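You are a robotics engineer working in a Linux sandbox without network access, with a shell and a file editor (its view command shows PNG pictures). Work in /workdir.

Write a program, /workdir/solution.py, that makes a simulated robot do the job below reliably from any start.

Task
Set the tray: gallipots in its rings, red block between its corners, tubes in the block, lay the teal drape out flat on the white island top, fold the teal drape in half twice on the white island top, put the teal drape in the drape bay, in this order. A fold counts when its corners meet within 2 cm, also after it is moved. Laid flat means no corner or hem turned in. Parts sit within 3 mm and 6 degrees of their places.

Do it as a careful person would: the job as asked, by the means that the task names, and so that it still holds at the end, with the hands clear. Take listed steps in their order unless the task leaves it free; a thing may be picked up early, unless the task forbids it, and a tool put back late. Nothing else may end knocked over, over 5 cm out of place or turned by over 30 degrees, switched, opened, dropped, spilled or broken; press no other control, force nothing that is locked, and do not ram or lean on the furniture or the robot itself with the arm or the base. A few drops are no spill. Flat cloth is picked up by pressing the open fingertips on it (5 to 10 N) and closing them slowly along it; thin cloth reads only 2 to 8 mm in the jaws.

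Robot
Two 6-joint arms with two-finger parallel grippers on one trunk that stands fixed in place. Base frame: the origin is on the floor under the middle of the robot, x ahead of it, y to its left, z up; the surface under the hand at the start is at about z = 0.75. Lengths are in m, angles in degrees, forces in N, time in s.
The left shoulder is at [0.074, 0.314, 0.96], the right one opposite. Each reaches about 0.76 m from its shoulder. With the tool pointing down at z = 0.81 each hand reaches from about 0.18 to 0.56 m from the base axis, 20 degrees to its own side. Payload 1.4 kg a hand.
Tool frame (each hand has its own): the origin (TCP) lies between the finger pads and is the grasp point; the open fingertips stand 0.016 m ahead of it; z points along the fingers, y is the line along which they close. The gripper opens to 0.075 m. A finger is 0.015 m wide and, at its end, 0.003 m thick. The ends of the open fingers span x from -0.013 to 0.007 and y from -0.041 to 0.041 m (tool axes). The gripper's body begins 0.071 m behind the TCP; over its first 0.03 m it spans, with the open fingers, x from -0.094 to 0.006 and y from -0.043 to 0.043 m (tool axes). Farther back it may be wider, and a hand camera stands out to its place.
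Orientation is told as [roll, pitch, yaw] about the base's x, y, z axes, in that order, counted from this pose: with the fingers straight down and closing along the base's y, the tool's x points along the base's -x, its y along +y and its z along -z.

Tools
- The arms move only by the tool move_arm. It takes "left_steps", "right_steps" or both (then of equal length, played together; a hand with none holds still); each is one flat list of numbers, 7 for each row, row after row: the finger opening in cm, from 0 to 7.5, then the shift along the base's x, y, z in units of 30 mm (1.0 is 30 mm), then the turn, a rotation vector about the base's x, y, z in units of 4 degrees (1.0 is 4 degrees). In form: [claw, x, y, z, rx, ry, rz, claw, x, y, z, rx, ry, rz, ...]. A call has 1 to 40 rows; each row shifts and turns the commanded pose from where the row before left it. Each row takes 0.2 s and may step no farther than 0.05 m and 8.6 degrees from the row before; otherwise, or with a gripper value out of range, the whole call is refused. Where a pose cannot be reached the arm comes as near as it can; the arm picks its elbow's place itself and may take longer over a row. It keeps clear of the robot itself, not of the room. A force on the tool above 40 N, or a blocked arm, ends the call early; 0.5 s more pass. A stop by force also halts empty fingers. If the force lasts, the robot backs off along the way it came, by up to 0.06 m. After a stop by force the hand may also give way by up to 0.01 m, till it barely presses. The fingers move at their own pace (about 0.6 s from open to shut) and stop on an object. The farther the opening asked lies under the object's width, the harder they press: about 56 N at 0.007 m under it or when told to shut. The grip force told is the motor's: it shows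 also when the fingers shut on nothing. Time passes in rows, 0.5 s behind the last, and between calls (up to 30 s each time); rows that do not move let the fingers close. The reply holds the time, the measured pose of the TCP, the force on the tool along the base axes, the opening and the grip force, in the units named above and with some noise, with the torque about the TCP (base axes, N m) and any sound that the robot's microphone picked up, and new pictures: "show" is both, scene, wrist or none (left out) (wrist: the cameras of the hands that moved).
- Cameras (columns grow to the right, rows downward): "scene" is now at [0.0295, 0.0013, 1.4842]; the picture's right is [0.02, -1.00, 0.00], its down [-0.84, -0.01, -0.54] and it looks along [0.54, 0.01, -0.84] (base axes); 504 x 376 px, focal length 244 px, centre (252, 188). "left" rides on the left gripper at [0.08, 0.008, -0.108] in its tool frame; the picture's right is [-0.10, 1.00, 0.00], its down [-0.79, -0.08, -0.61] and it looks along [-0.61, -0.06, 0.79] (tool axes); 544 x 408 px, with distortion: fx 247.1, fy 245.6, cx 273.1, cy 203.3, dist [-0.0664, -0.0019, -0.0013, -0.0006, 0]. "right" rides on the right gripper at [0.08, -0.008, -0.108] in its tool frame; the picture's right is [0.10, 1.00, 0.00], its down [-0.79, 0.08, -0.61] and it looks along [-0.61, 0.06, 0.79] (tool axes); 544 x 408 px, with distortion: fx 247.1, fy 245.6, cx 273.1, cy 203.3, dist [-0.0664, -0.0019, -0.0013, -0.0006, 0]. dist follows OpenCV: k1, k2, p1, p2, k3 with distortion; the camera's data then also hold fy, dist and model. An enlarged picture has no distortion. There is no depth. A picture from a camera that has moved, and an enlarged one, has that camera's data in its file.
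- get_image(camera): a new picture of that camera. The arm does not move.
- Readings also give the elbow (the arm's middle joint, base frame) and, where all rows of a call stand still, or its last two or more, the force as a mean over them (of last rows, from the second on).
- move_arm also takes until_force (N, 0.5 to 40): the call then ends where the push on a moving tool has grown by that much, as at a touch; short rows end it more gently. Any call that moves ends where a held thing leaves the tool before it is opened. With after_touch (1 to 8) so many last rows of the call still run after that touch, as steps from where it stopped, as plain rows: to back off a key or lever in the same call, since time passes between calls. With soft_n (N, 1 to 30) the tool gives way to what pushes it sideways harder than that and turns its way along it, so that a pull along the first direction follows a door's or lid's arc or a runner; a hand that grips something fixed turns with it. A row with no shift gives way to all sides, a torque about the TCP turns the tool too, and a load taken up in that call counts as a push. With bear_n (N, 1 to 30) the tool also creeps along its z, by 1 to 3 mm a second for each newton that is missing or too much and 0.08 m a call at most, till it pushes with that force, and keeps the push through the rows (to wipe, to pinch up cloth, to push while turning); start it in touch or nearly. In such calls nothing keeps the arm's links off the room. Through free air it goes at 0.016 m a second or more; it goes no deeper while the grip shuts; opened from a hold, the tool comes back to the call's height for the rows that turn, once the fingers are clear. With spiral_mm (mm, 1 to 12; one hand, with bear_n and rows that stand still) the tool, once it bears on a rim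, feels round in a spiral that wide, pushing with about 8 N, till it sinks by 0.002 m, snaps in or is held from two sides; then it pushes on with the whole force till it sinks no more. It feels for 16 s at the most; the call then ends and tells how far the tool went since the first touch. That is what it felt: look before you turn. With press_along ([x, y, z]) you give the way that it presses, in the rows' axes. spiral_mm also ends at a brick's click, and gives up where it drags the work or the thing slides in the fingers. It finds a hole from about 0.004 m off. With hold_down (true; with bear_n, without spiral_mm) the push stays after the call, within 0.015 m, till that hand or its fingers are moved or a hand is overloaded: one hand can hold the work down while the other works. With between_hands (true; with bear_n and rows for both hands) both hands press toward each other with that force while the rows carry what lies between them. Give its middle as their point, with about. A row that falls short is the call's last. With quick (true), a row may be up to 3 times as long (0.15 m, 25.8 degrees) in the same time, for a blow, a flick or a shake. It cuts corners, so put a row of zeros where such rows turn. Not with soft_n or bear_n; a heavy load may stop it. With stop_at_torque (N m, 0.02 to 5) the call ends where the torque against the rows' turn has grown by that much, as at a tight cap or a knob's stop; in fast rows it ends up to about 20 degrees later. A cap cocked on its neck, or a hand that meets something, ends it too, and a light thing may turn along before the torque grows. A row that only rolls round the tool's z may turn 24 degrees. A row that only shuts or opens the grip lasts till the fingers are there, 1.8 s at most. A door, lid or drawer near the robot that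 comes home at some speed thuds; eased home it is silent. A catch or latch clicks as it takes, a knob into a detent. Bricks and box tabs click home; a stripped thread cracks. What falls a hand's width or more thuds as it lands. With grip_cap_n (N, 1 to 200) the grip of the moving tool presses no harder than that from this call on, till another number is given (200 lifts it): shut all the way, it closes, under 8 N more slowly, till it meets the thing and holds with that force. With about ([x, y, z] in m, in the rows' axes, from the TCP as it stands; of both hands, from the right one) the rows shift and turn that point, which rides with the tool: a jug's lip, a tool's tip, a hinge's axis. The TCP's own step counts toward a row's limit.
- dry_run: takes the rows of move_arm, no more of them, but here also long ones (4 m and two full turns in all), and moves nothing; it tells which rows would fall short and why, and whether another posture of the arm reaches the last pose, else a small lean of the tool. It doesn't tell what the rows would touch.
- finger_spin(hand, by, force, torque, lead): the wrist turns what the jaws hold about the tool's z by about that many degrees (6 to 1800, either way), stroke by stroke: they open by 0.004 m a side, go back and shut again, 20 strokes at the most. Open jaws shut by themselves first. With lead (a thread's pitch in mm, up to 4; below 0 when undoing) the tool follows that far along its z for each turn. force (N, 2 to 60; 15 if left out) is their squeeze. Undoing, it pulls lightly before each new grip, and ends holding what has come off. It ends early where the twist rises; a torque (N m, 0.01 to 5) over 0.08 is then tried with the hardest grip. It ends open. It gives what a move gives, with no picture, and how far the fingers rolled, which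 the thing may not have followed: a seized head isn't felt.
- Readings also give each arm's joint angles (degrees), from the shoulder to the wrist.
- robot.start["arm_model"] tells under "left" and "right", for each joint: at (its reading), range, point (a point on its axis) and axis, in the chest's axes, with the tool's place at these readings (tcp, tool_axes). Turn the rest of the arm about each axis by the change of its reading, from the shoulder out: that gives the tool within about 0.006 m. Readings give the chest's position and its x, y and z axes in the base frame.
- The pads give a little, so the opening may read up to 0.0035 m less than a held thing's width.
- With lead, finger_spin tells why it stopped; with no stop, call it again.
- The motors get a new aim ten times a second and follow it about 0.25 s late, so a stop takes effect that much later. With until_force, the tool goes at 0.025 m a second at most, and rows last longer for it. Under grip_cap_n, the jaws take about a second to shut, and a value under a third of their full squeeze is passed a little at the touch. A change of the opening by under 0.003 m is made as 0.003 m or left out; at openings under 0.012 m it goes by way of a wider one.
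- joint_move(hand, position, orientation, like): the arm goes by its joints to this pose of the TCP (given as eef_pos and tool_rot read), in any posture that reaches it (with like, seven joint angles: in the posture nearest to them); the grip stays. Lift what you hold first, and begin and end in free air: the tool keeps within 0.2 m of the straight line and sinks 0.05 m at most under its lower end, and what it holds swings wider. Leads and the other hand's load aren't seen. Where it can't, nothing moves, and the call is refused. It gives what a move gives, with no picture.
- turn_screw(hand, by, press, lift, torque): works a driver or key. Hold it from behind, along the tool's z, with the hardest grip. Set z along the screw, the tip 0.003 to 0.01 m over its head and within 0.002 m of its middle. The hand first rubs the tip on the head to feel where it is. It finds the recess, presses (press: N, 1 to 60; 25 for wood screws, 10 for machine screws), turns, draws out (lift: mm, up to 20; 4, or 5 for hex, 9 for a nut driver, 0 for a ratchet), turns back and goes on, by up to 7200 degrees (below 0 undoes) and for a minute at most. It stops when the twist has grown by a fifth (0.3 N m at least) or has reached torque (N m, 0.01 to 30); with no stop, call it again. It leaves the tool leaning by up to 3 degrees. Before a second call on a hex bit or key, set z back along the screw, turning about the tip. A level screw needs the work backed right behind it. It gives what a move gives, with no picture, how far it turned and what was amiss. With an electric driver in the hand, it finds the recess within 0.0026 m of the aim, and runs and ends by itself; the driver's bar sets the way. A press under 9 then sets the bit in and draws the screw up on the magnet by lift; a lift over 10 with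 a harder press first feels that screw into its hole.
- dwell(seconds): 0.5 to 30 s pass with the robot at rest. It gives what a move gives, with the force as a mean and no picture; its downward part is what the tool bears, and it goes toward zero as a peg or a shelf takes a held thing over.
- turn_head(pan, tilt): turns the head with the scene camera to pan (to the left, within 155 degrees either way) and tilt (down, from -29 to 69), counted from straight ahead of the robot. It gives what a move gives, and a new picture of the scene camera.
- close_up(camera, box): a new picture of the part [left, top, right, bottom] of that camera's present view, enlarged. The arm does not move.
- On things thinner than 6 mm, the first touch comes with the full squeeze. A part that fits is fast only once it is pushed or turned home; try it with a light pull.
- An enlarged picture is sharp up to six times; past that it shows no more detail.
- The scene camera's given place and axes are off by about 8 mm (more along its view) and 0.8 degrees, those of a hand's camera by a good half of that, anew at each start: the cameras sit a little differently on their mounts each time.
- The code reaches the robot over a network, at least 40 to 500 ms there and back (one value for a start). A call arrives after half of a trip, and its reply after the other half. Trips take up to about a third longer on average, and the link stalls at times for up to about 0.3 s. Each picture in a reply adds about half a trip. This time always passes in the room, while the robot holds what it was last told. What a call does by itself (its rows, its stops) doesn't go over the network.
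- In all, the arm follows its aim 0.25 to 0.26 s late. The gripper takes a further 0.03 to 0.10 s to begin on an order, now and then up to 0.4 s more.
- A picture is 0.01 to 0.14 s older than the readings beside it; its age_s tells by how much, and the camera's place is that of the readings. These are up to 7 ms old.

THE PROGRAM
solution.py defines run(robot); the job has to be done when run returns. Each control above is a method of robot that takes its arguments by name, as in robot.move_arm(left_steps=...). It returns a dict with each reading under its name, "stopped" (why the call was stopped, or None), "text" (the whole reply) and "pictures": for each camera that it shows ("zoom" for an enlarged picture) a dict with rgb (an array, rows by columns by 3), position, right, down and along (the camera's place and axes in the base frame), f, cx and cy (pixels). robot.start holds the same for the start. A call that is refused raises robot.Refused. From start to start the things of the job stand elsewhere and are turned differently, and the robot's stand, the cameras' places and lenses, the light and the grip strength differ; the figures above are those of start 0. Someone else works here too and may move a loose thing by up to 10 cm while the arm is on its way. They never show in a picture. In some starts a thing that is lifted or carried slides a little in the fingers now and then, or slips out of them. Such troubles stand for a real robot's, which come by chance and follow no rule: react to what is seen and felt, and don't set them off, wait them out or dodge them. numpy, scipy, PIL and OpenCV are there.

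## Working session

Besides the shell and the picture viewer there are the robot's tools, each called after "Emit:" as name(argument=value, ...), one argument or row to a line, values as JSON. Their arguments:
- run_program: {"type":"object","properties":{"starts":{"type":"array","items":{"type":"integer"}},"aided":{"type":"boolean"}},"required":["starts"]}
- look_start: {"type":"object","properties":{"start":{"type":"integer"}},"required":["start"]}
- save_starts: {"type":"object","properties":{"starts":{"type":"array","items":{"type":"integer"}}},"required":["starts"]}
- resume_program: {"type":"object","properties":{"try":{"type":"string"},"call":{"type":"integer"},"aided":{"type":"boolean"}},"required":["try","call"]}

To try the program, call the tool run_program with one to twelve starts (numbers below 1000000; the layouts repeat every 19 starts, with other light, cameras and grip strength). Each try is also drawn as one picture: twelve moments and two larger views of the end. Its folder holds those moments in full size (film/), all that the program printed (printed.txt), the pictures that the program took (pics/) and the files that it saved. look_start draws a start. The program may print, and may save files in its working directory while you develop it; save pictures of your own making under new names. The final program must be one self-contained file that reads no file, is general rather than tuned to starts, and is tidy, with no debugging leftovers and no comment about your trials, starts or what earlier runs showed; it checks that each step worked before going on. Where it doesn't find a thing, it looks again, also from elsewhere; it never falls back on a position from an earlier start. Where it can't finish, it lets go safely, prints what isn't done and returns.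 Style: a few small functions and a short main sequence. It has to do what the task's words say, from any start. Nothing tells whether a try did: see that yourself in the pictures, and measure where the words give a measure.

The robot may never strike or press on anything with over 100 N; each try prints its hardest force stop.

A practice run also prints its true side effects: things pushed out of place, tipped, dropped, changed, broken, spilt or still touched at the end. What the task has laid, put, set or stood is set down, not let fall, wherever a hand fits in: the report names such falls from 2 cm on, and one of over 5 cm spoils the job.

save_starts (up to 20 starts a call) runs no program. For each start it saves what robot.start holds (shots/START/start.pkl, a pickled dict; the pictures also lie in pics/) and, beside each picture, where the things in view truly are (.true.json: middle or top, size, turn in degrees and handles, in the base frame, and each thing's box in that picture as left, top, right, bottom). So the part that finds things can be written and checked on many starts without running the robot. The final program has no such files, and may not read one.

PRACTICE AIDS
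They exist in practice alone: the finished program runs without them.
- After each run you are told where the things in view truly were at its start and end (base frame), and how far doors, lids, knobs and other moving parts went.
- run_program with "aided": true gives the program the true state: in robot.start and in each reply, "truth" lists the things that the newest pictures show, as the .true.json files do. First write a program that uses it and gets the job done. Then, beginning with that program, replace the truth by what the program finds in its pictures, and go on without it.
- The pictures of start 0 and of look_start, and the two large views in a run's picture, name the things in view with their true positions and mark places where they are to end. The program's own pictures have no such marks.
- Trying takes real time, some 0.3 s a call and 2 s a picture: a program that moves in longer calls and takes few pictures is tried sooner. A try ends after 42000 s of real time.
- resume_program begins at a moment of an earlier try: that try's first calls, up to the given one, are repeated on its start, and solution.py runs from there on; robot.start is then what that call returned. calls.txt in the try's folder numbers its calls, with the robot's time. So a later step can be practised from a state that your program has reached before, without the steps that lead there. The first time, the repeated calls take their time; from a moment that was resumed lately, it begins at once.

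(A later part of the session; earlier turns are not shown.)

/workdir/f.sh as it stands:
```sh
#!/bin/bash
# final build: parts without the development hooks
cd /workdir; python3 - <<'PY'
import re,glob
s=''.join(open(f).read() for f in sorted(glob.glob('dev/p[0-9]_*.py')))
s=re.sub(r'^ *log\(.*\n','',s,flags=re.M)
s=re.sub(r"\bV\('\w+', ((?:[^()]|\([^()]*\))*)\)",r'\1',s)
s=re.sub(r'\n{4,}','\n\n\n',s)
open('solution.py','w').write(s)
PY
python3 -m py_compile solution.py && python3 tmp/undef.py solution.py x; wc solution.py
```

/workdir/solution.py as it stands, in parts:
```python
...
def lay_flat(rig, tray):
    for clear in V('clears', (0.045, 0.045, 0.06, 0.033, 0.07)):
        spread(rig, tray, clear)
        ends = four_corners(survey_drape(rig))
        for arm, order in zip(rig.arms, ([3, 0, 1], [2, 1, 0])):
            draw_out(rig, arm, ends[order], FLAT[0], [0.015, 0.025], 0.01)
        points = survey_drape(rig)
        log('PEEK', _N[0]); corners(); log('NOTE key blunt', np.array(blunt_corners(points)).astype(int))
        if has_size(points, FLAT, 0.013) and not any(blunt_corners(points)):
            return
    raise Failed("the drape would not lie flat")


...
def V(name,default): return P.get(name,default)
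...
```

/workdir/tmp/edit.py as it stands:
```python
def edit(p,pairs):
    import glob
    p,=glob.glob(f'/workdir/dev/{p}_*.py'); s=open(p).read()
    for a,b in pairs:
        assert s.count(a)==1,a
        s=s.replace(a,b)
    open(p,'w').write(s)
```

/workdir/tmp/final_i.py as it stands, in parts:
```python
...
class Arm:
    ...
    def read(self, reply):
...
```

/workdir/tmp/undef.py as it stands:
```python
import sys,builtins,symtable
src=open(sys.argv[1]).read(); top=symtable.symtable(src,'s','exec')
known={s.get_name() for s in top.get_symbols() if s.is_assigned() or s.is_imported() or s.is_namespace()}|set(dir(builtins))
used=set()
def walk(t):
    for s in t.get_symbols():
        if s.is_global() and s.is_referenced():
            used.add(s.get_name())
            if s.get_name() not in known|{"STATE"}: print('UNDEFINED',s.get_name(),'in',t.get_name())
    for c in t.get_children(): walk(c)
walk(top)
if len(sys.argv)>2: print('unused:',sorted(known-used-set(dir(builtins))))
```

Emit:
run_program(
  starts=[283,168,281],
  aided=true,
)

```text
start 283: the program ran to its end; ended at 354 s after 180 calls; force stops 0; side effects: none; picture: runs/180_start283/film.png
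truly, at the start (base frame, m): steel gallipot middle [0.27, 0.384, 0.765], turned -102.0 degrees; steel gallipot middle [0.338, 0.396, 0.765], turned 77.0 degrees; red tube block middle [0.433, 0.363, 0.764], turned -89.0 degrees; flushing tube middle [0.504, 0.361, 0.794], turned -74.0 degrees; flushing tube middle [0.546, 0.373, 0.794], turned -74.0 degrees; teal drape middle [0.376, -0.252, 0.756], its own corners [[0.3, -0.092, 0.751], [0.216, -0.435, 0.751], [0.434, -0.387, 0.751], [0.516, -0.061, 0.751]], 48% lying open; white island top top [0.475, -0.165, 0.75], turned -90.0 degrees; drape bay top [0.486, 0.18, 0.754], turned -90.0 degrees; transfer tray middle [0.428, 0.18, 0.76], turned -90.0 degrees; white tube stand middle [0.525, 0.367, 0.763], turned -74.0 degrees; island labels drawer middle [0.36, 0.115, 0.617], slid to 0.0 (shut 0.0, open 0.361)
truly, at the end (base frame, m): steel gallipot middle [0.27, 0.384, 0.765], turned -102.0 degrees; steel gallipot middle [0.338, 0.396, 0.765], turned 77.0 degrees; red tube block middle [0.433, 0.363, 0.764], turned -89.0 degrees; flushing tube middle [0.504, 0.361, 0.794], turned -74.0 degrees; flushing tube middle [0.546, 0.373, 0.794], turned -74.0 degrees; teal drape middle [0.477, -0.175, 0.751], its own corners [[0.27, 0.012, 0.751], [0.26, -0.339, 0.751], [0.673, -0.358, 0.751], [0.685, -0.001, 0.751]], 100% lying open; white island top top [0.475, -0.165, 0.75], turned -90.0 degrees; drape bay top [0.486, 0.18, 0.754], turned -90.0 degrees; island denuding drawer middle [0.36, -0.495, 0.617], slid to 0.0 (shut 0.0, open 0.361); yellow carry incubator lid middle [0.329, -0.905, 0.913], turned to -0.0 degrees (shut 0.0, open 95.0); white tube stand middle [0.525, 0.367, 0.763], turned -74.0 degrees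; yellow carry incubator middle [0.34, -0.905, 0.838], turned 90.0 degrees
truly, parts that move: island labels drawer slides from 0 (shut) to 361 (open) mm: 0 at the start, 0 to 0 on the way, 0 at the end; island denuding drawer slides from 0 (shut) to 361 (open) mm: 0 at the start, 0 to 0 on the way, 0 at the end; yellow carry incubator lid turns from 0 (shut) to 95 (open) degrees: -0 at the start, -0 to -0 on the way, -0 at the end; island tissue drawer slides from 0 (shut) to 361 (open) mm: 0 at the start, 0 to 0 on the way, 0 at the end; island blocks drawer slides from 0 (shut) to 361 (open) mm: 0 at the start, 0 to 0 on the way, 0 at the end

start 168: the program ran to its end; ended at 413 s after 177 calls; force stops 0; side effects: none; picture: runs/180_start168/film.png
truly, at the start (base frame, m): steel gallipot middle [0.262, 0.363, 0.765], turned -61.0 degrees; steel gallipot middle [0.371, 0.385, 0.765], turned -90.0 degrees; red tube block middle [0.444, 0.384, 0.764], turned -98.0 degrees; flushing tube middle [0.533, 0.353, 0.794], turned -83.0 degrees; flushing tube middle [0.577, 0.358, 0.794], turned -83.0 degrees; teal drape middle [0.407, -0.274, 0.756], its own corners [[0.333, -0.114, 0.751], [0.246, -0.456, 0.751], [0.464, -0.411, 0.751], [0.549, -0.084, 0.751]], 48% lying open; white island top top [0.475, -0.165, 0.75], turned -90.0 degrees; drape bay top [0.486, 0.18, 0.754], turned -90.0 degrees; transfer tray middle [0.428, 0.18, 0.76], turned -90.0 degrees; white tube stand middle [0.555, 0.356, 0.763], turned -83.0 degrees; island labels drawer middle [0.36, 0.115, 0.617], slid to 0.0 (shut 0.0, open 0.361)
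truly, at the end (base frame, m): steel gallipot middle [0.262, 0.363, 0.765], turned -61.0 degrees; steel gallipot middle [0.371, 0.385, 0.765], turned -90.0 degrees; red tube block middle [0.444, 0.384, 0.764], turned -98.0 degrees; flushing tube middle [0.533, 0.353, 0.794], turned -83.0 degrees; flushing tube middle [0.577, 0.358, 0.794], turned -83.0 degrees; teal drape middle [0.486, -0.166, 0.751], its own corners [[0.265, 0.004, 0.751], [0.284, -0.347, 0.751], [0.697, -0.333, 0.754], [0.679, 0.024, 0.751]], 100% lying open; white island top top [0.475, -0.165, 0.75], turned -90.0 degrees; drape bay top [0.486, 0.18, 0.754], turned -90.0 degrees; island denuding drawer middle [0.36, -0.495, 0.617], slid to 0.0 (shut 0.0, open 0.361); yellow carry incubator lid middle [0.329, -0.905, 0.913], turned to -0.0 degrees (shut 0.0, open 95.0); yellow carry incubator middle [0.34, -0.905, 0.838], turned 90.0 degrees; yellow carry incubator latch middle [0.447, -0.905, 0.933], turned to 0.0 degrees (shut 0.0, open 90.0)
truly, parts that move: island labels drawer slides from 0 (shut) to 361 (open) mm: 0 at the start, 0 to 0 on the way, 0 at the end; island denuding drawer slides from 0 (shut) to 361 (open) mm: 0 at the start, 0 to 0 on the way, 0 at the end; yellow carry incubator lid turns from 0 (shut) to 95 (open) degrees: -0 at the start, -0 to -0 on the way, -0 at the end; island tissue drawer slides from 0 (shut) to 361 (open) mm: 0 at the start, 0 to 0 on the way, 0 at the end; island blocks drawer slides from 0 (shut) to 361 (open) mm: 0 at the start, 0 to 0 on the way, 0 at the end; yellow carry incubator latch turns from 0 (shut) to 90 (open) degrees: 0 at the start, 0 to 0 on the way, 0 at the end

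start 281: the program ran to its end; ended at 456 s after 267 calls; force stops 0; side effects: none; picture: runs/180_start281/film.png
truly, at the start (base frame, m): steel gallipot middle [0.284, 0.257, 0.765], turned -91.0 degrees; steel gallipot middle [0.36, 0.287, 0.765], turned 32.0 degrees; red tube block middle [0.437, 0.266, 0.764], turned -104.0 degrees; flushing tube middle [0.498, 0.283, 0.794], turned -99.0 degrees; flushing tube middle [0.542, 0.276, 0.794], turned -99.0 degrees; teal drape middle [0.414, -0.339, 0.756], its own corners [[0.265, -0.245, 0.751], [0.379, -0.579, 0.751], [0.537, -0.422, 0.751], [0.43, -0.102, 0.751]], 48% lying open; white island top top [0.475, -0.265, 0.75], turned -90.0 degrees; drape bay top [0.486, 0.08, 0.754], turned -90.0 degrees; transfer tray middle [0.428, 0.08, 0.76], turned -90.0 degrees; island labels drawer middle [0.36, 0.015, 0.617], slid to 0.0 (shut 0.0, open 0.361); white tube stand middle [0.52, 0.279, 0.763], turned -99.0 degrees
truly, at the end (base frame, m): steel gallipot middle [0.284, 0.257, 0.765], turned -91.0 degrees; steel gallipot middle [0.36, 0.287, 0.765], turned 32.0 degrees; red tube block middle [0.437, 0.266, 0.764], turned -104.0 degrees; flushing tube middle [0.498, 0.283, 0.794], turned -99.0 degrees; flushing tube middle [0.542, 0.276, 0.794], turned -99.0 degrees; teal drape middle [0.475, 0.083, 0.76], its own corners [[0.559, -0.018, 0.756], [0.557, -0.021, 0.757], [0.552, -0.023, 0.76], [0.552, -0.024, 0.755]], 25% lying open; white island top top [0.475, -0.265, 0.75], turned -90.0 degrees; drape bay top [0.486, 0.08, 0.754], turned -90.0 degrees; island denuding drawer middle [0.36, -0.595, 0.617], slid to 0.0 (shut 0.0, open 0.361)
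truly, parts that move: island labels drawer slides from 0 (shut) to 361 (open) mm: 0 at the start, 0 to 0 on the way, 0 at the end; island denuding drawer slides from 0 (shut) to 361 (open) mm: 0 at the start, 0 to 0 on the way, 0 at the end; island blocks drawer slides from 0 (shut) to 361 (open) mm: 0 at the start, 0 to 0 on the way, 0 at the end; island third cable flap turns from 0 (shut) to 95 (open) degrees: -0 at the start, -0 to -0 on the way, -0 at the end; island fourth cable flap turns from 0 (shut) to 95 (open) degrees: -0 at the start, -0 to -0 on the way, -0 at the end
```

```bash
cd /workdir; for s in 283 168; do grep -h "key hang\|key blunt\|FAILED" runs/180_start$s/log.txt; echo; done; grep -h "NOTE key\|NOTE trace\|FAILED" runs/180_start281/log.txt | cut -c1-150; ls -l --time-style=full-iso runs/180_start*/film.png; uptime; nproc
```

```text
NOTE key hang [426, 420] C [30, -6, 52] D [6, -7, 44]
NOTE key blunt 0.045 [0 0 0 0] True
NOTE key hang [433, 437] C [31, -15, 68] D [22, -9, 60]
NOTE key blunt 0.06 [0 0 0 0] True
NOTE key hang [411, 419] C [22, -20, 50] D [22, -14, 36]
NOTE key blunt 0.045 [0 0 0 0] True
NOTE key hang [400, 407] C [13, -21, 34] D [19, -10, 23]
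NOTE key blunt 0.033 [0 0 0 0] True
NOTE key hang [439, 444] C [17, -15, 74] D [3, -8, 67]
NOTE key blunt 0.07 [0 0 0 0] True

NOTE key hang [424, 416] C [43, -1, 49] D [17, 1, 43]
NOTE key blunt 0.045 [0 0 0 0] True
NOTE key hang [431, 435] C [27, -10, 59] D [23, -3, 53]
NOTE key blunt 0.06 [0 0 0 0] True
NOTE key hang [415, 417] C [3, -19, 45] D [17, -5, 37]
NOTE key blunt 0.045 [0 0 0 0] True
NOTE key hang [399, 407] C [32, -22, 37] D [22, -10, 21]
NOTE key blunt 0.033 [0 0 0 0] True
NOTE key hang [436, 442] C [30, -23, 74] D [22, -10, 59]
NOTE key blunt 0.07 [0 0 0 0] True

NOTE key V 1
NOTE key hang [422, 415] C [43, -1, 48] D [10, 3, 43]
NOTE key blunt [0 0 0 0]
NOTE key obstacle l -0.023 74
NOTE key obstacle l -0.019 76
NOTE key obstacle l -0.023 77
NOTE key obstacle l -0.018 129
NOTE key obstacle l -0.018 131
NOTE key obstacle l -0.011 132
NOTE key gather l 0.0035 lean 30 [ 8. 13.]
NOTE trace r (24, 42) [364, -320]
NOTE trace in [171, 46, 26] (18, 54)
NOTE key hem 7
NOTE key clearance 0.025
NOTE key clearance 0.026
NOTE key traced r 0.0025
NOTE trace l (12, 54) [362, -152]
NOTE key obstacle l -0.0 166
NOTE trace in [155, 47, 42] (42, 54)
NOTE key hem 6
NOTE key traced l 0.0025
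NOTE key reach [36, 191, 125]
NOTE key felt l -1
NOTE key felt r -6
NOTE key home 6 bias [0, 6] off [0, 1, 1]
NOTE key home 2 bias [4, 2] off [0, 1, 1]
NOTE key p [[8, 3, 1], [6, -1, 2], [5, -2, 5]] max 8
NOTE key s [[7, 3, 1], [6, -2, 2], [4, -2, 5]] max 7
NOTE key gather l 0.0047 lean 36 [11. 12.]
NOTE key h [[8, 3, 1], [6, -1, 2], [3, -2, 5]] max 8
NOTE key c [[7, 5, 1], [5, 3, 2], [0, 1, 5]] max 9
NOTE key bay [-105, -102] [94, 112]
NOTE key b [[7, 6, 1], [5, 3, 2], [0, 1, 5]] max 9
-rw-r--r-- 1 agent agent 1393646 1970-01-01 00:00:00.000000000 +0000 runs/180_start168/film.png
-rw-r--r-- 1 agent agent 1322322 1970-01-01 00:00:00.000000000 +0000 runs/180_start281/film.png
-rw-r--r-- 1 agent agent 1380379 1970-01-01 00:00:00.000000000 +0000 runs/180_start283/film.png
 01:04:19 up  3:38,  0 users,  load average: 0.00, 0.00, 0.04
2
```

```bash
cd /workdir && python3 - <<'E'
exec(open('tmp/edit.py').read())
edit('p5',[("V('clears', (0.045, 0.045, 0.06, 0.033, 0.07))","(0.045, 0.06, 0.033, 0.07)")])
E
./f.sh; diff tmp/final_i.py solution.py; cp solution.py tmp/final_j.py; awk 'length>120' solution.py | wc -l; grep -n -i "trial\|debug\|truth\|pickle\|open(\|start [0-9]" solution.py
```

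```text
unused: ['run']
  2098  13005 103551 solution.py
181c181
< ELBOW_BENT = np.radians(27)
---
> ELBOW_BENT, ELBOW_FOLDED = np.radians([27, 150])
1279c1279
<     pose = backed(arm.pose, rise)
---
>     pose, outward = backed(arm.pose, rise), toward(arm.bearing(arm.point))
1281c1281
<         pose = shifted(arm.pose, unit(UP - toward(arm.bearing(arm.point))) * rise)
---
>         pose = shifted(arm.pose, unit(UP + outward * np.sign(arm.angles[2] - ELBOW_FOLDED)) * rise)
1748,1749c1748,1749
< def spread(rig, tray):
<     """Lifts the drape by its near hem till it hangs free, swings it out and lays it down towards the robot."""
---
> def spread(rig, tray, clear):
>     """Lifts the drape by its near hem till it hangs so far clear, swings it out and lays it down towards the robot."""
1756c1756
<     high = DRAPE[0] - holds[0].taken + 0.045
---
>     high = DRAPE[0] - holds[0].taken + clear
1785,1786c1785,1786
<     for _ in range(4):
<         spread(rig, tray)
---
>     for clear in (0.045, 0.06, 0.033, 0.07):
>         spread(rig, tray, clear)
1943a1944
>             margin = min(margin, 0.03)
2016c2017,2021
<     fold = Fold(rig, take_end(rig), DRAPE[1], [(0.001, 0.043), (0.002, 0.011)])
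---
>     try:
>         holds = take_end(rig)
>     except Failed as trouble:
>         raise Slipped(trouble) from None
>     fold = Fold(rig, holds, DRAPE[1], [(0.001, 0.043), (0.002, 0.011)])
0
1183:    Slow joints go in jerks, so this is done by trial; returns the number of trials. A blocked hand backs off.
1232:            trials = line_up(rig, arm, foot, mouth, 0.0004 + 0.0001 * looks if part is TUBE and looks else 0.001)
1234:            if looks and (not trials or part is not TUBE):
```

Emit:
run_program(
  starts=[292,293,294,295,296,297,298,299,300,301],
)

```text
start 292: the program ran to its end; ended at 588 s after 391 calls; force stops 0; side effects: none; picture: runs/181_start292/film.png
truly, at the start (base frame, m): steel gallipot middle [0.292, 0.447, 0.765], turned -98.0 degrees; steel gallipot middle [0.354, 0.402, 0.765], turned -90.0 degrees; red tube block middle [0.469, 0.431, 0.764], turned -92.0 degrees; flushing tube middle [0.595, 0.449, 0.794], turned -102.0 degrees; flushing tube middle [0.638, 0.44, 0.794], turned -102.0 degrees; teal drape middle [0.428, -0.198, 0.756], its own corners [[0.322, -0.057, 0.751], [0.308, -0.41, 0.751], [0.512, -0.32, 0.751], [0.527, 0.017, 0.751]], 47% lying open; white island top top [0.525, -0.115, 0.75], turned -90.0 degrees; drape bay top [0.536, 0.23, 0.754], turned -90.0 degrees; transfer tray middle [0.478, 0.23, 0.76], turned -90.0 degrees; island labels drawer middle [0.41, 0.165, 0.617], slid to 0.0 (shut 0.0, open 0.361)
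truly, at the end (base frame, m): steel gallipot middle [0.35, 0.317, 0.769], turned -131.0 degrees; steel gallipot middle [0.35, 0.248, 0.77], turned -108.0 degrees; red tube block middle [0.349, 0.155, 0.768], turned -90.0 degrees; flushing tube middle [0.349, 0.14, 0.799], turned -167.0 degrees; flushing tube middle [0.349, 0.172, 0.799], turned -166.0 degrees; teal drape middle [0.532, 0.242, 0.761], its own corners [[0.616, 0.142, 0.756], [0.623, 0.143, 0.757], [0.612, 0.141, 0.76], [0.613, 0.141, 0.755]], 25% lying open; white island top top [0.525, -0.115, 0.75], turned -90.0 degrees; drape bay top [0.536, 0.23, 0.754], turned -90.0 degrees; yellow carry incubator lid middle [0.379, -0.855, 0.913], turned to -0.0 degrees (shut 0.0, open 95.0); island denuding drawer middle [0.41, -0.445, 0.617], slid to 0.0 (shut 0.0, open 0.361); yellow carry incubator middle [0.39, -0.855, 0.838], turned 90.0 degrees; yellow carry incubator power switch middle [0.522, -0.793, 0.807], turned to -11.0 degrees (shut -11.0, open 11.0)
truly, parts that move: island labels drawer slides from 0 (shut) to 361 (open) mm: 0 at the start, 0 to 0 on the way, 0 at the end; island denuding drawer slides from 0 (shut) to 361 (open) mm: 0 at the start, 0 to 0 on the way, 0 at the end; yellow carry incubator lid turns from 0 (shut) to 95 (open) degrees: -0 at the start, -0 to -0 on the way, -0 at the end; island tissue drawer slides from 0 (shut) to 361 (open) mm: 0 at the start, 0 to 0 on the way, 0 at the end; island blocks drawer slides from 0 (shut) to 361 (open) mm: 0 at the start, 0 to 0 on the way, 0 at the end; island fourth cable flap turns from 0 (shut) to 95 (open) degrees: -0 at the start, -0 to -0 on the way, -0 at the end; island third cable flap turns from 0 (shut) to 95 (open)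 degrees: -0 at the start, -0 to -0 on the way, -0 at the end; yellow carry incubator power switch turns from -11 (shut) to 11 (open) degrees: -11 at the start, -11 to -11 on the way, -11 at the end

start 293: the program ran to its end; ended at 748 s after 419 calls; force stops 0; side effects: none; picture: runs/181_start293/film.png
truly, at the start (base frame, m): steel gallipot middle [0.248, 0.361, 0.765], turned -91.0 degrees; steel gallipot middle [0.371, 0.371, 0.765], turned -70.0 degrees; red tube block middle [0.494, 0.393, 0.764], turned -120.0 degrees; flushing tube middle [0.58, 0.377, 0.794], turned -67.0 degrees; flushing tube middle [0.621, 0.395, 0.794], turned -67.0 degrees; teal drape middle [0.418, -0.247, 0.756], its own corners [[0.322, -0.099, 0.751], [0.283, -0.45, 0.751], [0.492, -0.375, 0.751], [0.533, -0.041, 0.751]], 48% lying open; white island top top [0.475, -0.165, 0.75], turned -90.0 degrees; drape bay top [0.486, 0.18, 0.754], turned -90.0 degrees; transfer tray middle [0.428, 0.18, 0.76], turned -90.0 degrees; island labels drawer middle [0.36, 0.115, 0.617], slid to 0.0 (shut 0.0, open 0.361); white tube stand middle [0.6, 0.386, 0.763], turned -67.0 degrees
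truly, at the end (base frame, m): steel gallipot middle [0.299, 0.268, 0.769], turned -125.0 degrees; steel gallipot middle [0.299, 0.198, 0.769], turned -80.0 degrees; red tube block middle [0.3, 0.105, 0.768], turned -90.0 degrees; flushing tube middle [0.3, 0.09, 0.799], turned -125.0 degrees; flushing tube middle [0.3, 0.122, 0.799], turned -124.0 degrees; teal drape middle [0.481, 0.184, 0.761], its own corners [[0.564, 0.08, 0.757], [0.567, 0.085, 0.757], [0.556, 0.085, 0.761], [0.559, 0.081, 0.755]], 25% lying open; white island top top [0.475, -0.165, 0.75], turned -90.0 degrees; drape bay top [0.486, 0.18, 0.754], turned -90.0 degrees; island denuding drawer middle [0.36, -0.495, 0.617], slid to 0.0 (shut 0.0, open 0.361); yellow carry incubator lid middle [0.329, -0.905, 0.913], turned to -0.0 degrees (shut 0.0, open 95.0); yellow carry incubator middle [0.34, -0.905, 0.838], turned 90.0 degrees
truly, parts that move: island labels drawer slides from 0 (shut) to 361 (open) mm: 0 at the start, 0 to 0 on the way, 0 at the end; island denuding drawer slides from 0 (shut) to 361 (open) mm: 0 at the start, 0 to 0 on the way, 0 at the end; yellow carry incubator lid turns from 0 (shut) to 95 (open) degrees: -0 at the start, -0 to -0 on the way, -0 at the end; island tissue drawer slides from 0 (shut) to 361 (open) mm: 0 at the start, 0 to 0 on the way, 0 at the end; island blocks drawer slides from 0 (shut) to 361 (open) mm: 0 at the start, 0 to 0 on the way, 0 at the end; island fourth cable flap turns from 0 (shut) to 95 (open) degrees: -0 at the start, -0 to -0 on the way, -0 at the end; island third cable flap turns from 0 (shut) to 95 (open) degrees: -0 at the start, -0 to -0 on the way, -0 at the end

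start 294: the program ran to its end; ended at 696 s after 428 calls; force stops 0; side effects: none; picture: runs/181_start294/film.png
truly, at the start (base frame, m): steel gallipot middle [0.295, 0.306, 0.765], turned -78.0 degrees; steel gallipot middle [0.361, 0.283, 0.765], turned -91.0 degrees; red tube block middle [0.435, 0.279, 0.764], turned -99.0 degrees; flushing tube middle [0.529, 0.255, 0.794], turned -75.0 degrees; flushing tube middle [0.571, 0.266, 0.794], turned -75.0 degrees; teal drape middle [0.462, -0.344, 0.756], its own corners [[0.314, -0.248, 0.751], [0.423, -0.584, 0.751], [0.583, -0.43, 0.751], [0.482, -0.108, 0.751]], 48% lying open; white island top top [0.475, -0.265, 0.75], turned -90.0 degrees; drape bay top [0.486, 0.08, 0.754], turned -90.0 degrees; transfer tray middle [0.428, 0.08, 0.76], turned -90.0 degrees; white tube stand middle [0.55, 0.261, 0.763], turned -75.0 degrees; island labels drawer middle [0.36, 0.015, 0.617], slid to 0.0 (shut 0.0, open 0.361)
truly, at the end (base frame, m): steel gallipot middle [0.299, 0.169, 0.769], turned -78.0 degrees; steel gallipot middle [0.299, 0.098, 0.769], turned -88.0 degrees; red tube block middle [0.3, 0.005, 0.768], turned -90.0 degrees; flushing tube middle [0.3, -0.011, 0.799], turned -122.0 degrees; flushing tube middle [0.3, 0.02, 0.799], turned -122.0 degrees; teal drape middle [0.475, 0.09, 0.761], its own corners [[0.544, -0.025, 0.758], [0.55, -0.014, 0.758], [0.539, -0.018, 0.761], [0.55, -0.021, 0.755]], 25% lying open; white island top top [0.475, -0.265, 0.75], turned -90.0 degrees; drape bay top [0.486, 0.08, 0.754], turned -90.0 degrees; island denuding drawer middle [0.36, -0.595, 0.617], slid to 0.0 (shut 0.0, open 0.361)
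truly, parts that move: island labels drawer slides from 0 (shut) to 361 (open) mm: 0 at the start, 0 to 0 on the way, 0 at the end; island denuding drawer slides from 0 (shut) to 361 (open) mm: 0 at the start, 0 to 0 on the way, 0 at the end; island tissue drawer slides from 0 (shut) to 361 (open) mm: 0 at the start, 0 to 0 on the way, 0 at the end; island third cable flap turns from 0 (shut) to 95 (open) degrees: -0 at the start, -0 to -0 on the way, -0 at the end; island blocks drawer slides from 0 (shut) to 361 (open) mm: 0 at the start, 0 to 0 on the way, 0 at the end; island fourth cable flap turns from 0 (shut) to 95 (open) degrees: -0 at the start, -0 to -0 on the way, -0 at the end

start 295: the program ran to its end; ended at 665 s after 413 calls; force stops 0; side effects: none; picture: runs/181_start295/film.png
truly, at the start (base frame, m): steel gallipot middle [0.323, 0.312, 0.765], turned 144.0 degrees; steel gallipot middle [0.421, 0.3, 0.765], turned -82.0 degrees; red tube block middle [0.497, 0.337, 0.764], turned -100.0 degrees; flushing tube middle [0.571, 0.342, 0.794], turned -99.0 degrees; flushing tube middle [0.615, 0.335, 0.794], turned -99.0 degrees; teal drape middle [0.485, -0.261, 0.756], its own corners [[0.338, -0.164, 0.751], [0.444, -0.501, 0.751], [0.605, -0.347, 0.751], [0.507, -0.026, 0.751]], 47% lying open; white island top top [0.525, -0.215, 0.75], turned -90.0 degrees; drape bay top [0.536, 0.13, 0.754], turned -90.0 degrees; transfer tray middle [0.478, 0.13, 0.76], turned -90.0 degrees; island labels drawer middle [0.41, 0.065, 0.617], slid to 0.0 (shut 0.0, open 0.361); white tube stand middle [0.593, 0.339, 0.763], turned -99.0 degrees
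truly, at the end (base frame, m): steel gallipot middle [0.349, 0.148, 0.769], turned 141.0 degrees; steel gallipot middle [0.349, 0.217, 0.769], turned -104.0 degrees; red tube block middle [0.35, 0.055, 0.768], turned -90.0 degrees; flushing tube middle [0.35, 0.039, 0.799], turned -152.0 degrees; flushing tube middle [0.35, 0.071, 0.799], turned -152.0 degrees; teal drape middle [0.526, 0.139, 0.76], its own corners [[0.603, 0.03, 0.757], [0.602, 0.033, 0.758], [0.592, 0.033, 0.76], [0.599, 0.024, 0.755]], 25% lying open; white island top top [0.525, -0.215, 0.75], turned -90.0 degrees; drape bay top [0.536, 0.13, 0.754], turned -90.0 degrees; island denuding drawer middle [0.41, -0.545, 0.617], slid to 0.0 (shut 0.0, open 0.361)
truly, parts that move: island labels drawer slides from 0 (shut) to 361 (open) mm: 0 at the start, 0 to 0 on the way, 0 at the end; island denuding drawer slides from 0 (shut) to 361 (open) mm: 0 at the start, 0 to 0 on the way, 0 at the end; island tissue drawer slides from 0 (shut) to 361 (open) mm: 0 at the start, 0 to 0 on the way, 0 at the end; island blocks drawer slides from 0 (shut) to 361 (open) mm: 0 at the start, 0 to 0 on the way, 0 at the end; island third cable flap turns from 0 (shut) to 95 (open) degrees: -0 at the start, -0 to -0 on the way, -0 at the end; island fourth cable flap turns from 0 (shut) to 95 (open) degrees: -0 at the start, -0 to -0 on the way, -0 at the end

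start 296: the program ran to its end; ended at 710 s after 437 calls; force stops 0; side effects: none; picture: runs/181_start296/film.png
truly, at the start (base frame, m): steel gallipot middle [0.26, 0.421, 0.765], turned 161.0 degrees; steel gallipot middle [0.35, 0.411, 0.765], turned -94.0 degrees; red tube block middle [0.465, 0.419, 0.764], turned 109.0 degrees; flushing tube middle [0.581, 0.422, 0.794], turned -111.0 degrees; flushing tube middle [0.623, 0.407, 0.794], turned -111.0 degrees; teal drape middle [0.469, -0.171, 0.756], its own corners [[0.376, -0.021, 0.751], [0.332, -0.371, 0.751], [0.543, -0.3, 0.751], [0.587, 0.035, 0.751]], 47% lying open; white island top top [0.475, -0.115, 0.75], turned -90.0 degrees; drape bay top [0.486, 0.23, 0.754], turned -90.0 degrees; transfer tray middle [0.428, 0.23, 0.76], turned -90.0 degrees; island labels drawer middle [0.36, 0.165, 0.617], slid to 0.0 (shut 0.0, open 0.361)
truly, at the end (base frame, m): steel gallipot middle [0.299, 0.318, 0.77], turned 135.0 degrees; steel gallipot middle [0.299, 0.248, 0.769], turned -114.0 degrees; red tube block middle [0.3, 0.156, 0.768], turned 89.0 degrees; flushing tube middle [0.3, 0.14, 0.799], turned -174.0 degrees; flushing tube middle [0.3, 0.171, 0.799], turned -169.0 degrees; teal drape middle [0.479, 0.229, 0.76], its own corners [[0.551, 0.127, 0.757], [0.554, 0.112, 0.755], [0.542, 0.118, 0.761], [0.549, 0.127, 0.755]], 26% lying open; white island top top [0.475, -0.115, 0.75], turned -90.0 degrees; drape bay top [0.486, 0.23, 0.754], turned -90.0 degrees; yellow carry incubator lid middle [0.329, -0.855, 0.913], turned to -0.0 degrees (shut 0.0, open 95.0); island denuding drawer middle [0.36, -0.445, 0.617], slid to 0.0 (shut 0.0, open 0.361); yellow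 carry incubator middle [0.34, -0.855, 0.838], turned 90.0 degrees; yellow carry incubator power switch middle [0.472, -0.793, 0.807], turned to -11.0 degrees (shut -11.0, open 11.0); yellow carry incubator latch middle [0.447, -0.855, 0.933], turned to 0.0 degrees (shut 0.0, open 90.0); transfer tray middle [0.428, 0.23, 0.76], turned -90.0 degrees
truly, parts that move: island labels drawer slides from 0 (shut) to 361 (open) mm: 0 at the start, 0 to 0 on the way, 0 at the end; yellow carry incubator lid turns from 0 (shut) to 95 (open) degrees: -0 at the start, -0 to -0 on the way, -0 at the end; island denuding drawer slides from 0 (shut) to 361 (open) mm: 0 at the start, 0 to 0 on the way, 0 at the end; yellow carry incubator latch turns from 0 (shut) to 90 (open) degrees: 0 at the start, 0 to 0 on the way, 0 at the end; island tissue drawer slides from 0 (shut) to 361 (open) mm: 0 at the start, 0 to 0 on the way, 0 at the end; island fourth cable flap turns from 0 (shut) to 95 (open) degrees: -0 at the start, -0 to -0 on the way, -0 at the end; island blocks drawer slides from 0 (shut) to 361 (open) mm: 0 at the start, 0 to 0 on the way, 0 at the end; island third cable flap turns from 0 (shut) to 95 (open) degrees: -0 at the start, -0 to -0 on the way, -0 at the end

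start 297: the program ran to its end; ended at 650 s after 400 calls; force stops 0; side effects: none; picture: runs/181_start297/film.png
truly, at the start (base frame, m): steel gallipot middle [0.283, 0.428, 0.765], turned 62.0 degrees; steel gallipot middle [0.395, 0.436, 0.765], turned -93.0 degrees; red tube block middle [0.462, 0.448, 0.764], turned -90.0 degrees; flushing tube middle [0.583, 0.406, 0.794], turned -89.0 degrees; flushing tube middle [0.627, 0.407, 0.794], turned -89.0 degrees; teal drape middle [0.436, -0.18, 0.756], its own corners [[0.328, -0.041, 0.751], [0.319, -0.394, 0.751], [0.522, -0.301, 0.751], [0.532, 0.036, 0.751]], 48% lying open; white island top top [0.475, -0.115, 0.75], turned -90.0 degrees; drape bay top [0.486, 0.23, 0.754], turned -90.0 degrees; transfer tray middle [0.428, 0.23, 0.76], turned -90.0 degrees; island labels drawer middle [0.36, 0.165, 0.617], slid to 0.0 (shut 0.0, open 0.361)
truly, at the end (base frame, m): steel gallipot middle [0.301, 0.249, 0.769], turned 31.0 degrees; steel gallipot middle [0.299, 0.318, 0.769], turned -111.0 degrees; red tube block middle [0.299, 0.156, 0.768], turned -90.0 degrees; flushing tube middle [0.3, 0.14, 0.799], turned -149.0 degrees; flushing tube middle [0.299, 0.172, 0.799], turned -148.0 degrees; teal drape middle [0.369, -0.188, 0.759], its own corners [[0.451, -0.29, 0.763], [0.458, -0.271, 0.755], [0.451, -0.28, 0.759], [0.448, -0.289, 0.751]], 26% lying open; white island top top [0.475, -0.115, 0.75], turned -90.0 degrees; drape bay top [0.486, 0.23, 0.754], turned -90.0 degrees; yellow carry incubator lid middle [0.329, -0.855, 0.913], turned to -0.0 degrees (shut 0.0, open 95.0); island denuding drawer middle [0.36, -0.445, 0.617], slid to 0.0 (shut 0.0, open 0.361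); yellow carry incubator middle [0.34, -0.855, 0.838], turned 90.0 degrees; transfer tray middle [0.428, 0.23, 0.76], turned -90.0 degrees
truly, parts that move: island labels drawer slides from 0 (shut) to 361 (open) mm: 0 at the start, 0 to 0 on the way, 0 at the end; island denuding drawer slides from 0 (shut) to 361 (open) mm: 0 at the start, 0 to 0 on the way, 0 at the end; yellow carry incubator lid turns from 0 (shut) to 95 (open) degrees: -0 at the start, -0 to -0 on the way, -0 at the end; yellow carry incubator latch turns from 0 (shut) to 90 (open) degrees: 0 at the start, 0 to 0 on the way, 0 at the end; island tissue drawer slides from 0 (shut) to 361 (open) mm: 0 at the start, 0 to 0 on the way, 0 at the end; island fourth cable flap turns from 0 (shut) to 95 (open) degrees: -0 at the start, -0 to -0 on the way, -0 at the end; island blocks drawer slides from 0 (shut) to 361 (open) mm: 0 at the start, 0 to 0 on the way, 0 at the end; island third cable flap turns from 0 (shut) to 95 (open) degrees: -0 at the start, -0 to -0 on the way, -0 at the end
Stopped because the corners of the second fold do not meet. Not done: fold it in half again, put the drape in its bay.

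start 298: the program ran to its end; ended at 728 s after 469 calls; force stops 1, the hardest at 40 N; side effects: none; picture: runs/181_start298/film.png
truly, at the start (base frame, m): steel gallipot middle [0.247, 0.454, 0.765], turned 100.0 degrees; steel gallipot middle [0.361, 0.408, 0.765], turned -108.0 degrees; red tube block middle [0.432, 0.428, 0.764], turned -86.0 degrees; flushing tube middle [0.516, 0.416, 0.794], turned -62.0 degrees; flushing tube middle [0.555, 0.437, 0.794], turned -62.0 degrees; teal drape middle [0.36, -0.146, 0.756], its own corners [[0.237, -0.018, 0.751], [0.267, -0.37, 0.751], [0.458, -0.257, 0.751], [0.432, 0.08, 0.751]], 47% lying open; white island top top [0.475, -0.115, 0.75], turned -90.0 degrees; drape bay top [0.486, 0.23, 0.754], turned -90.0 degrees; transfer tray middle [0.428, 0.23, 0.76], turned -90.0 degrees; island labels drawer middle [0.36, 0.165, 0.617], slid to 0.0 (shut 0.0, open 0.361); white tube stand middle [0.535, 0.427, 0.763], turned -62.0 degrees
truly, at the end (base frame, m): steel gallipot middle [0.3, 0.319, 0.769], turned 61.0 degrees; steel gallipot middle [0.299, 0.248, 0.769], turned -127.0 degrees; red tube block middle [0.299, 0.155, 0.768], turned -90.0 degrees; flushing tube middle [0.299, 0.139, 0.799], turned -126.0 degrees; flushing tube middle [0.299, 0.171, 0.799], turned -125.0 degrees; teal drape middle [0.482, 0.228, 0.76], its own corners [[0.562, 0.121, 0.758], [0.574, 0.135, 0.758], [0.557, 0.128, 0.76], [0.568, 0.128, 0.755]], 26% lying open; white island top top [0.475, -0.115, 0.75], turned -90.0 degrees; drape bay top [0.486, 0.23, 0.754], turned -90.0 degrees; yellow carry incubator lid middle [0.329, -0.855, 0.913], turned to -0.0 degrees (shut 0.0, open 95.0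); island denuding drawer middle [0.36, -0.445, 0.617], slid to 0.0 (shut 0.0, open 0.361); yellow carry incubator middle [0.34, -0.855, 0.838], turned 90.0 degrees; yellow carry incubator power switch middle [0.472, -0.793, 0.807], turned to -11.0 degrees (shut -11.0, open 11.0); yellow carry incubator latch middle [0.447, -0.855, 0.933], turned to 0.0 degrees (shut 0.0, open 90.0); white tube stand middle [0.538, 0.439, 0.763], turned -58.0 degrees; transfer tray middle [0.428, 0.23, 0.76], turned -90.0 degrees
truly, parts that move: island labels drawer slides from 0 (shut) to 361 (open) mm: 0 at the start, 0 to 0 on the way, 0 at the end; island denuding drawer slides from 0 (shut) to 361 (open) mm: 0 at the start, 0 to 0 on the way, 0 at the end; yellow carry incubator lid turns from 0 (shut) to 95 (open) degrees: -0 at the start, -0 to -0 on the way, -0 at the end; yellow carry incubator latch turns from 0 (shut) to 90 (open) degrees: 0 at the start, 0 to 0 on the way, 0 at the end; island blocks drawer slides from 0 (shut) to 361 (open) mm: 0 at the start, 0 to 0 on the way, 0 at the end; island fourth cable flap turns from 0 (shut) to 95 (open) degrees: -0 at the start, -0 to -0 on the way, -0 at the end; island third cable flap turns from 0 (shut) to 95 (open) degrees: -0 at the start, -0 to -0 on the way, -0 at the end; yellow carry incubator power switch turns from -11 (shut) to 11 (open) degrees: -11 at the start, -11 to -11 on the way, -11 at the end

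start 299: the program ran to its end; ended at 745 s after 481 calls; force stops 0; side effects: none; picture: runs/181_start299/film.png
truly, at the start (base frame, m): steel gallipot middle [0.297, 0.261, 0.765], turned -72.0 degrees; steel gallipot middle [0.381, 0.255, 0.765], turned 105.0 degrees; red tube block middle [0.491, 0.275, 0.764], turned -83.0 degrees; flushing tube middle [0.564, 0.294, 0.794], turned -93.0 degrees; flushing tube middle [0.608, 0.292, 0.794], turned -93.0 degrees; teal drape middle [0.379, -0.332, 0.756], its own corners [[0.26, -0.202, 0.751], [0.279, -0.554, 0.751], [0.473, -0.445, 0.751], [0.458, -0.109, 0.751]], 47% lying open; white island top top [0.475, -0.265, 0.75], turned -90.0 degrees; drape bay top [0.486, 0.08, 0.754], turned -90.0 degrees; transfer tray middle [0.428, 0.08, 0.76], turned -90.0 degrees; island labels drawer middle [0.36, 0.015, 0.617], slid to 0.0 (shut 0.0, open 0.361); white tube stand middle [0.586, 0.293, 0.763], turned -93.0 degrees
truly, at the end (base frame, m): steel gallipot middle [0.299, 0.098, 0.769], turned -63.0 degrees; steel gallipot middle [0.299, 0.168, 0.769], turned 108.0 degrees; red tube block middle [0.299, 0.005, 0.768], turned -91.0 degrees; flushing tube middle [0.299, -0.011, 0.799], turned -144.0 degrees; flushing tube middle [0.3, 0.02, 0.799], turned -144.0 degrees; teal drape middle [0.478, 0.082, 0.761], its own corners [[0.546, -0.03, 0.758], [0.549, -0.024, 0.758], [0.543, -0.029, 0.76], [0.551, -0.032, 0.756]], 24% lying open; white island top top [0.475, -0.265, 0.75], turned -90.0 degrees; drape bay top [0.486, 0.08, 0.754], turned -90.0 degrees; island denuding drawer middle [0.36, -0.595, 0.617], slid to 0.0 (shut 0.0, open 0.361)
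truly, parts that move: island labels drawer slides from 0 (shut) to 361 (open) mm: 0 at the start, 0 to 0 on the way, 0 at the end; island denuding drawer slides from 0 (shut) to 361 (open) mm: 0 at the start, 0 to 0 on the way, 0 at the end; island tissue drawer slides from 0 (shut) to 361 (open) mm: 0 at the start, 0 to 0 on the way, 0 at the end; island blocks drawer slides from 0 (shut) to 361 (open) mm: 0 at the start, 0 to 0 on the way, 0 at the end; island fourth cable flap turns from 0 (shut) to 95 (open) degrees: -0 at the start, -0 to -0 on the way, -0 at the end; island third cable flap turns from 0 (shut) to 95 (open) degrees: -0 at the start, -0 to -0 on the way, -0 at the end

start 300: the program ran to its end; ended at 671 s after 425 calls; force stops 0; side effects: none; picture: runs/181_start300/film.png
truly, at the start (base frame, m): steel gallipot middle [0.284, 0.257, 0.765], turned -91.0 degrees; steel gallipot middle [0.36, 0.287, 0.765], turned 32.0 degrees; red tube block middle [0.437, 0.266, 0.764], turned -104.0 degrees; flushing tube middle [0.498, 0.283, 0.794], turned -99.0 degrees; flushing tube middle [0.542, 0.276, 0.794], turned -99.0 degrees; teal drape middle [0.414, -0.339, 0.756], its own corners [[0.265, -0.245, 0.751], [0.379, -0.579, 0.751], [0.537, -0.422, 0.751], [0.43, -0.102, 0.751]], 48% lying open; white island top top [0.475, -0.265, 0.75], turned -90.0 degrees; drape bay top [0.486, 0.08, 0.754], turned -90.0 degrees; transfer tray middle [0.428, 0.08, 0.76], turned -90.0 degrees; white tube stand middle [0.52, 0.279, 0.763], turned -99.0 degrees; island labels drawer middle [0.36, 0.015, 0.617], slid to 0.0 (shut 0.0, open 0.361)
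truly, at the end (base frame, m): steel gallipot middle [0.3, 0.098, 0.769], turned -79.0 degrees; steel gallipot middle [0.3, 0.169, 0.769], turned 35.0 degrees; red tube block middle [0.3, 0.004, 0.768], turned -91.0 degrees; flushing tube middle [0.298, -0.014, 0.799], turned -147.0 degrees; flushing tube middle [0.301, 0.021, 0.799], turned -147.0 degrees; teal drape middle [0.475, 0.085, 0.76], its own corners [[0.565, -0.014, 0.757], [0.558, -0.02, 0.757], [0.551, -0.009, 0.762], [0.556, -0.019, 0.755]], 25% lying open; white island top top [0.475, -0.265, 0.75], turned -90.0 degrees; drape bay top [0.486, 0.08, 0.754], turned -90.0 degrees; island denuding drawer middle [0.36, -0.595, 0.617], slid to 0.0 (shut 0.0, open 0.361)
truly, parts that move: island labels drawer slides from 0 (shut) to 361 (open) mm: 0 at the start, 0 to 0 on the way, 0 at the end; island denuding drawer slides from 0 (shut) to 361 (open) mm: 0 at the start, 0 to 0 on the way, 0 at the end; island tissue drawer slides from 0 (shut) to 361 (open) mm: 0 at the start, 0 to 0 on the way, 0 at the end; island blocks drawer slides from 0 (shut) to 361 (open) mm: 0 at the start, 0 to 0 on the way, 0 at the end; island third cable flap turns from 0 (shut) to 95 (open) degrees: -0 at the start, -0 to -0 on the way, -0 at the end; island fourth cable flap turns from 0 (shut) to 95 (open) degrees: -0 at the start, -0 to -0 on the way, -0 at the end

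start 301: the program ran to its end; ended at 736 s after 505 calls; force stops 0; side effects: none; picture: runs/181_start301/film.png
truly, at the start (base frame, m): steel gallipot middle [0.262, 0.363, 0.765], turned -61.0 degrees; steel gallipot middle [0.371, 0.385, 0.765], turned -90.0 degrees; red tube block middle [0.444, 0.384, 0.764], turned -98.0 degrees; flushing tube middle [0.533, 0.353, 0.794], turned -83.0 degrees; flushing tube middle [0.577, 0.358, 0.794], turned -83.0 degrees; teal drape middle [0.407, -0.274, 0.756], its own corners [[0.333, -0.114, 0.751], [0.246, -0.456, 0.751], [0.464, -0.411, 0.751], [0.549, -0.084, 0.751]], 48% lying open; white island top top [0.475, -0.165, 0.75], turned -90.0 degrees; drape bay top [0.486, 0.18, 0.754], turned -90.0 degrees; transfer tray middle [0.428, 0.18, 0.76], turned -90.0 degrees; island labels drawer middle [0.36, 0.115, 0.617], slid to 0.0 (shut 0.0, open 0.361); white tube stand middle [0.555, 0.356, 0.763], turned -83.0 degrees
truly, at the end (base frame, m): steel gallipot middle [0.299, 0.198, 0.769], turned -75.0 degrees; steel gallipot middle [0.299, 0.268, 0.769], turned -93.0 degrees; red tube block middle [0.299, 0.105, 0.768], turned -90.0 degrees; flushing tube middle [0.299, 0.09, 0.799], turned -139.0 degrees; flushing tube middle [0.299, 0.121, 0.799], turned -139.0 degrees; teal drape middle [0.463, -0.157, 0.756], its own corners [[0.509, -0.285, 0.754], [0.526, -0.274, 0.753], [0.424, -0.238, 0.761], [0.504, -0.279, 0.751]], 27% lying open; white island top top [0.475, -0.165, 0.75], turned -90.0 degrees; drape bay top [0.486, 0.18, 0.754], turned -90.0 degrees; island denuding drawer middle [0.36, -0.495, 0.617], slid to 0.0 (shut 0.0, open 0.361); yellow carry incubator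 lid middle [0.329, -0.905, 0.913], turned to -0.0 degrees (shut 0.0, open 95.0); yellow carry incubator middle [0.34, -0.905, 0.838], turned 90.0 degrees
truly, parts that move: island labels drawer slides from 0 (shut) to 361 (open) mm: 0 at the start, 0 to 0 on the way, 0 at the end; island denuding drawer slides from 0 (shut) to 361 (open) mm: 0 at the start, 0 to 0 on the way, 0 at the end; yellow carry incubator lid turns from 0 (shut) to 95 (open) degrees: -0 at the start, -0 to -0 on the way, -0 at the end; island tissue drawer slides from 0 (shut) to 361 (open) mm: 0 at the start, 0 to 0 on the way, 0 at the end; island fourth cable flap turns from 0 (shut) to 95 (open) degrees: -0 at the start, -0 to -0 on the way, -0 at the end; island blocks drawer slides from 0 (shut) to 361 (open) mm: 0 at the start, 0 to 0 on the way, 0 at the end; yellow carry incubator power switch turns from -11 (shut) to 11 (open) degrees: -11 at the start, -11 to -11 on the way, -11 at the end; island third cable flap turns from 0 (shut) to 95 (open) degrees: -0 at the start, -0 to -0 on the way, -0 at the end
Stopped because the drape's hem stays turned back. Not done: fold it in half again, put the drape in its bay.
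```

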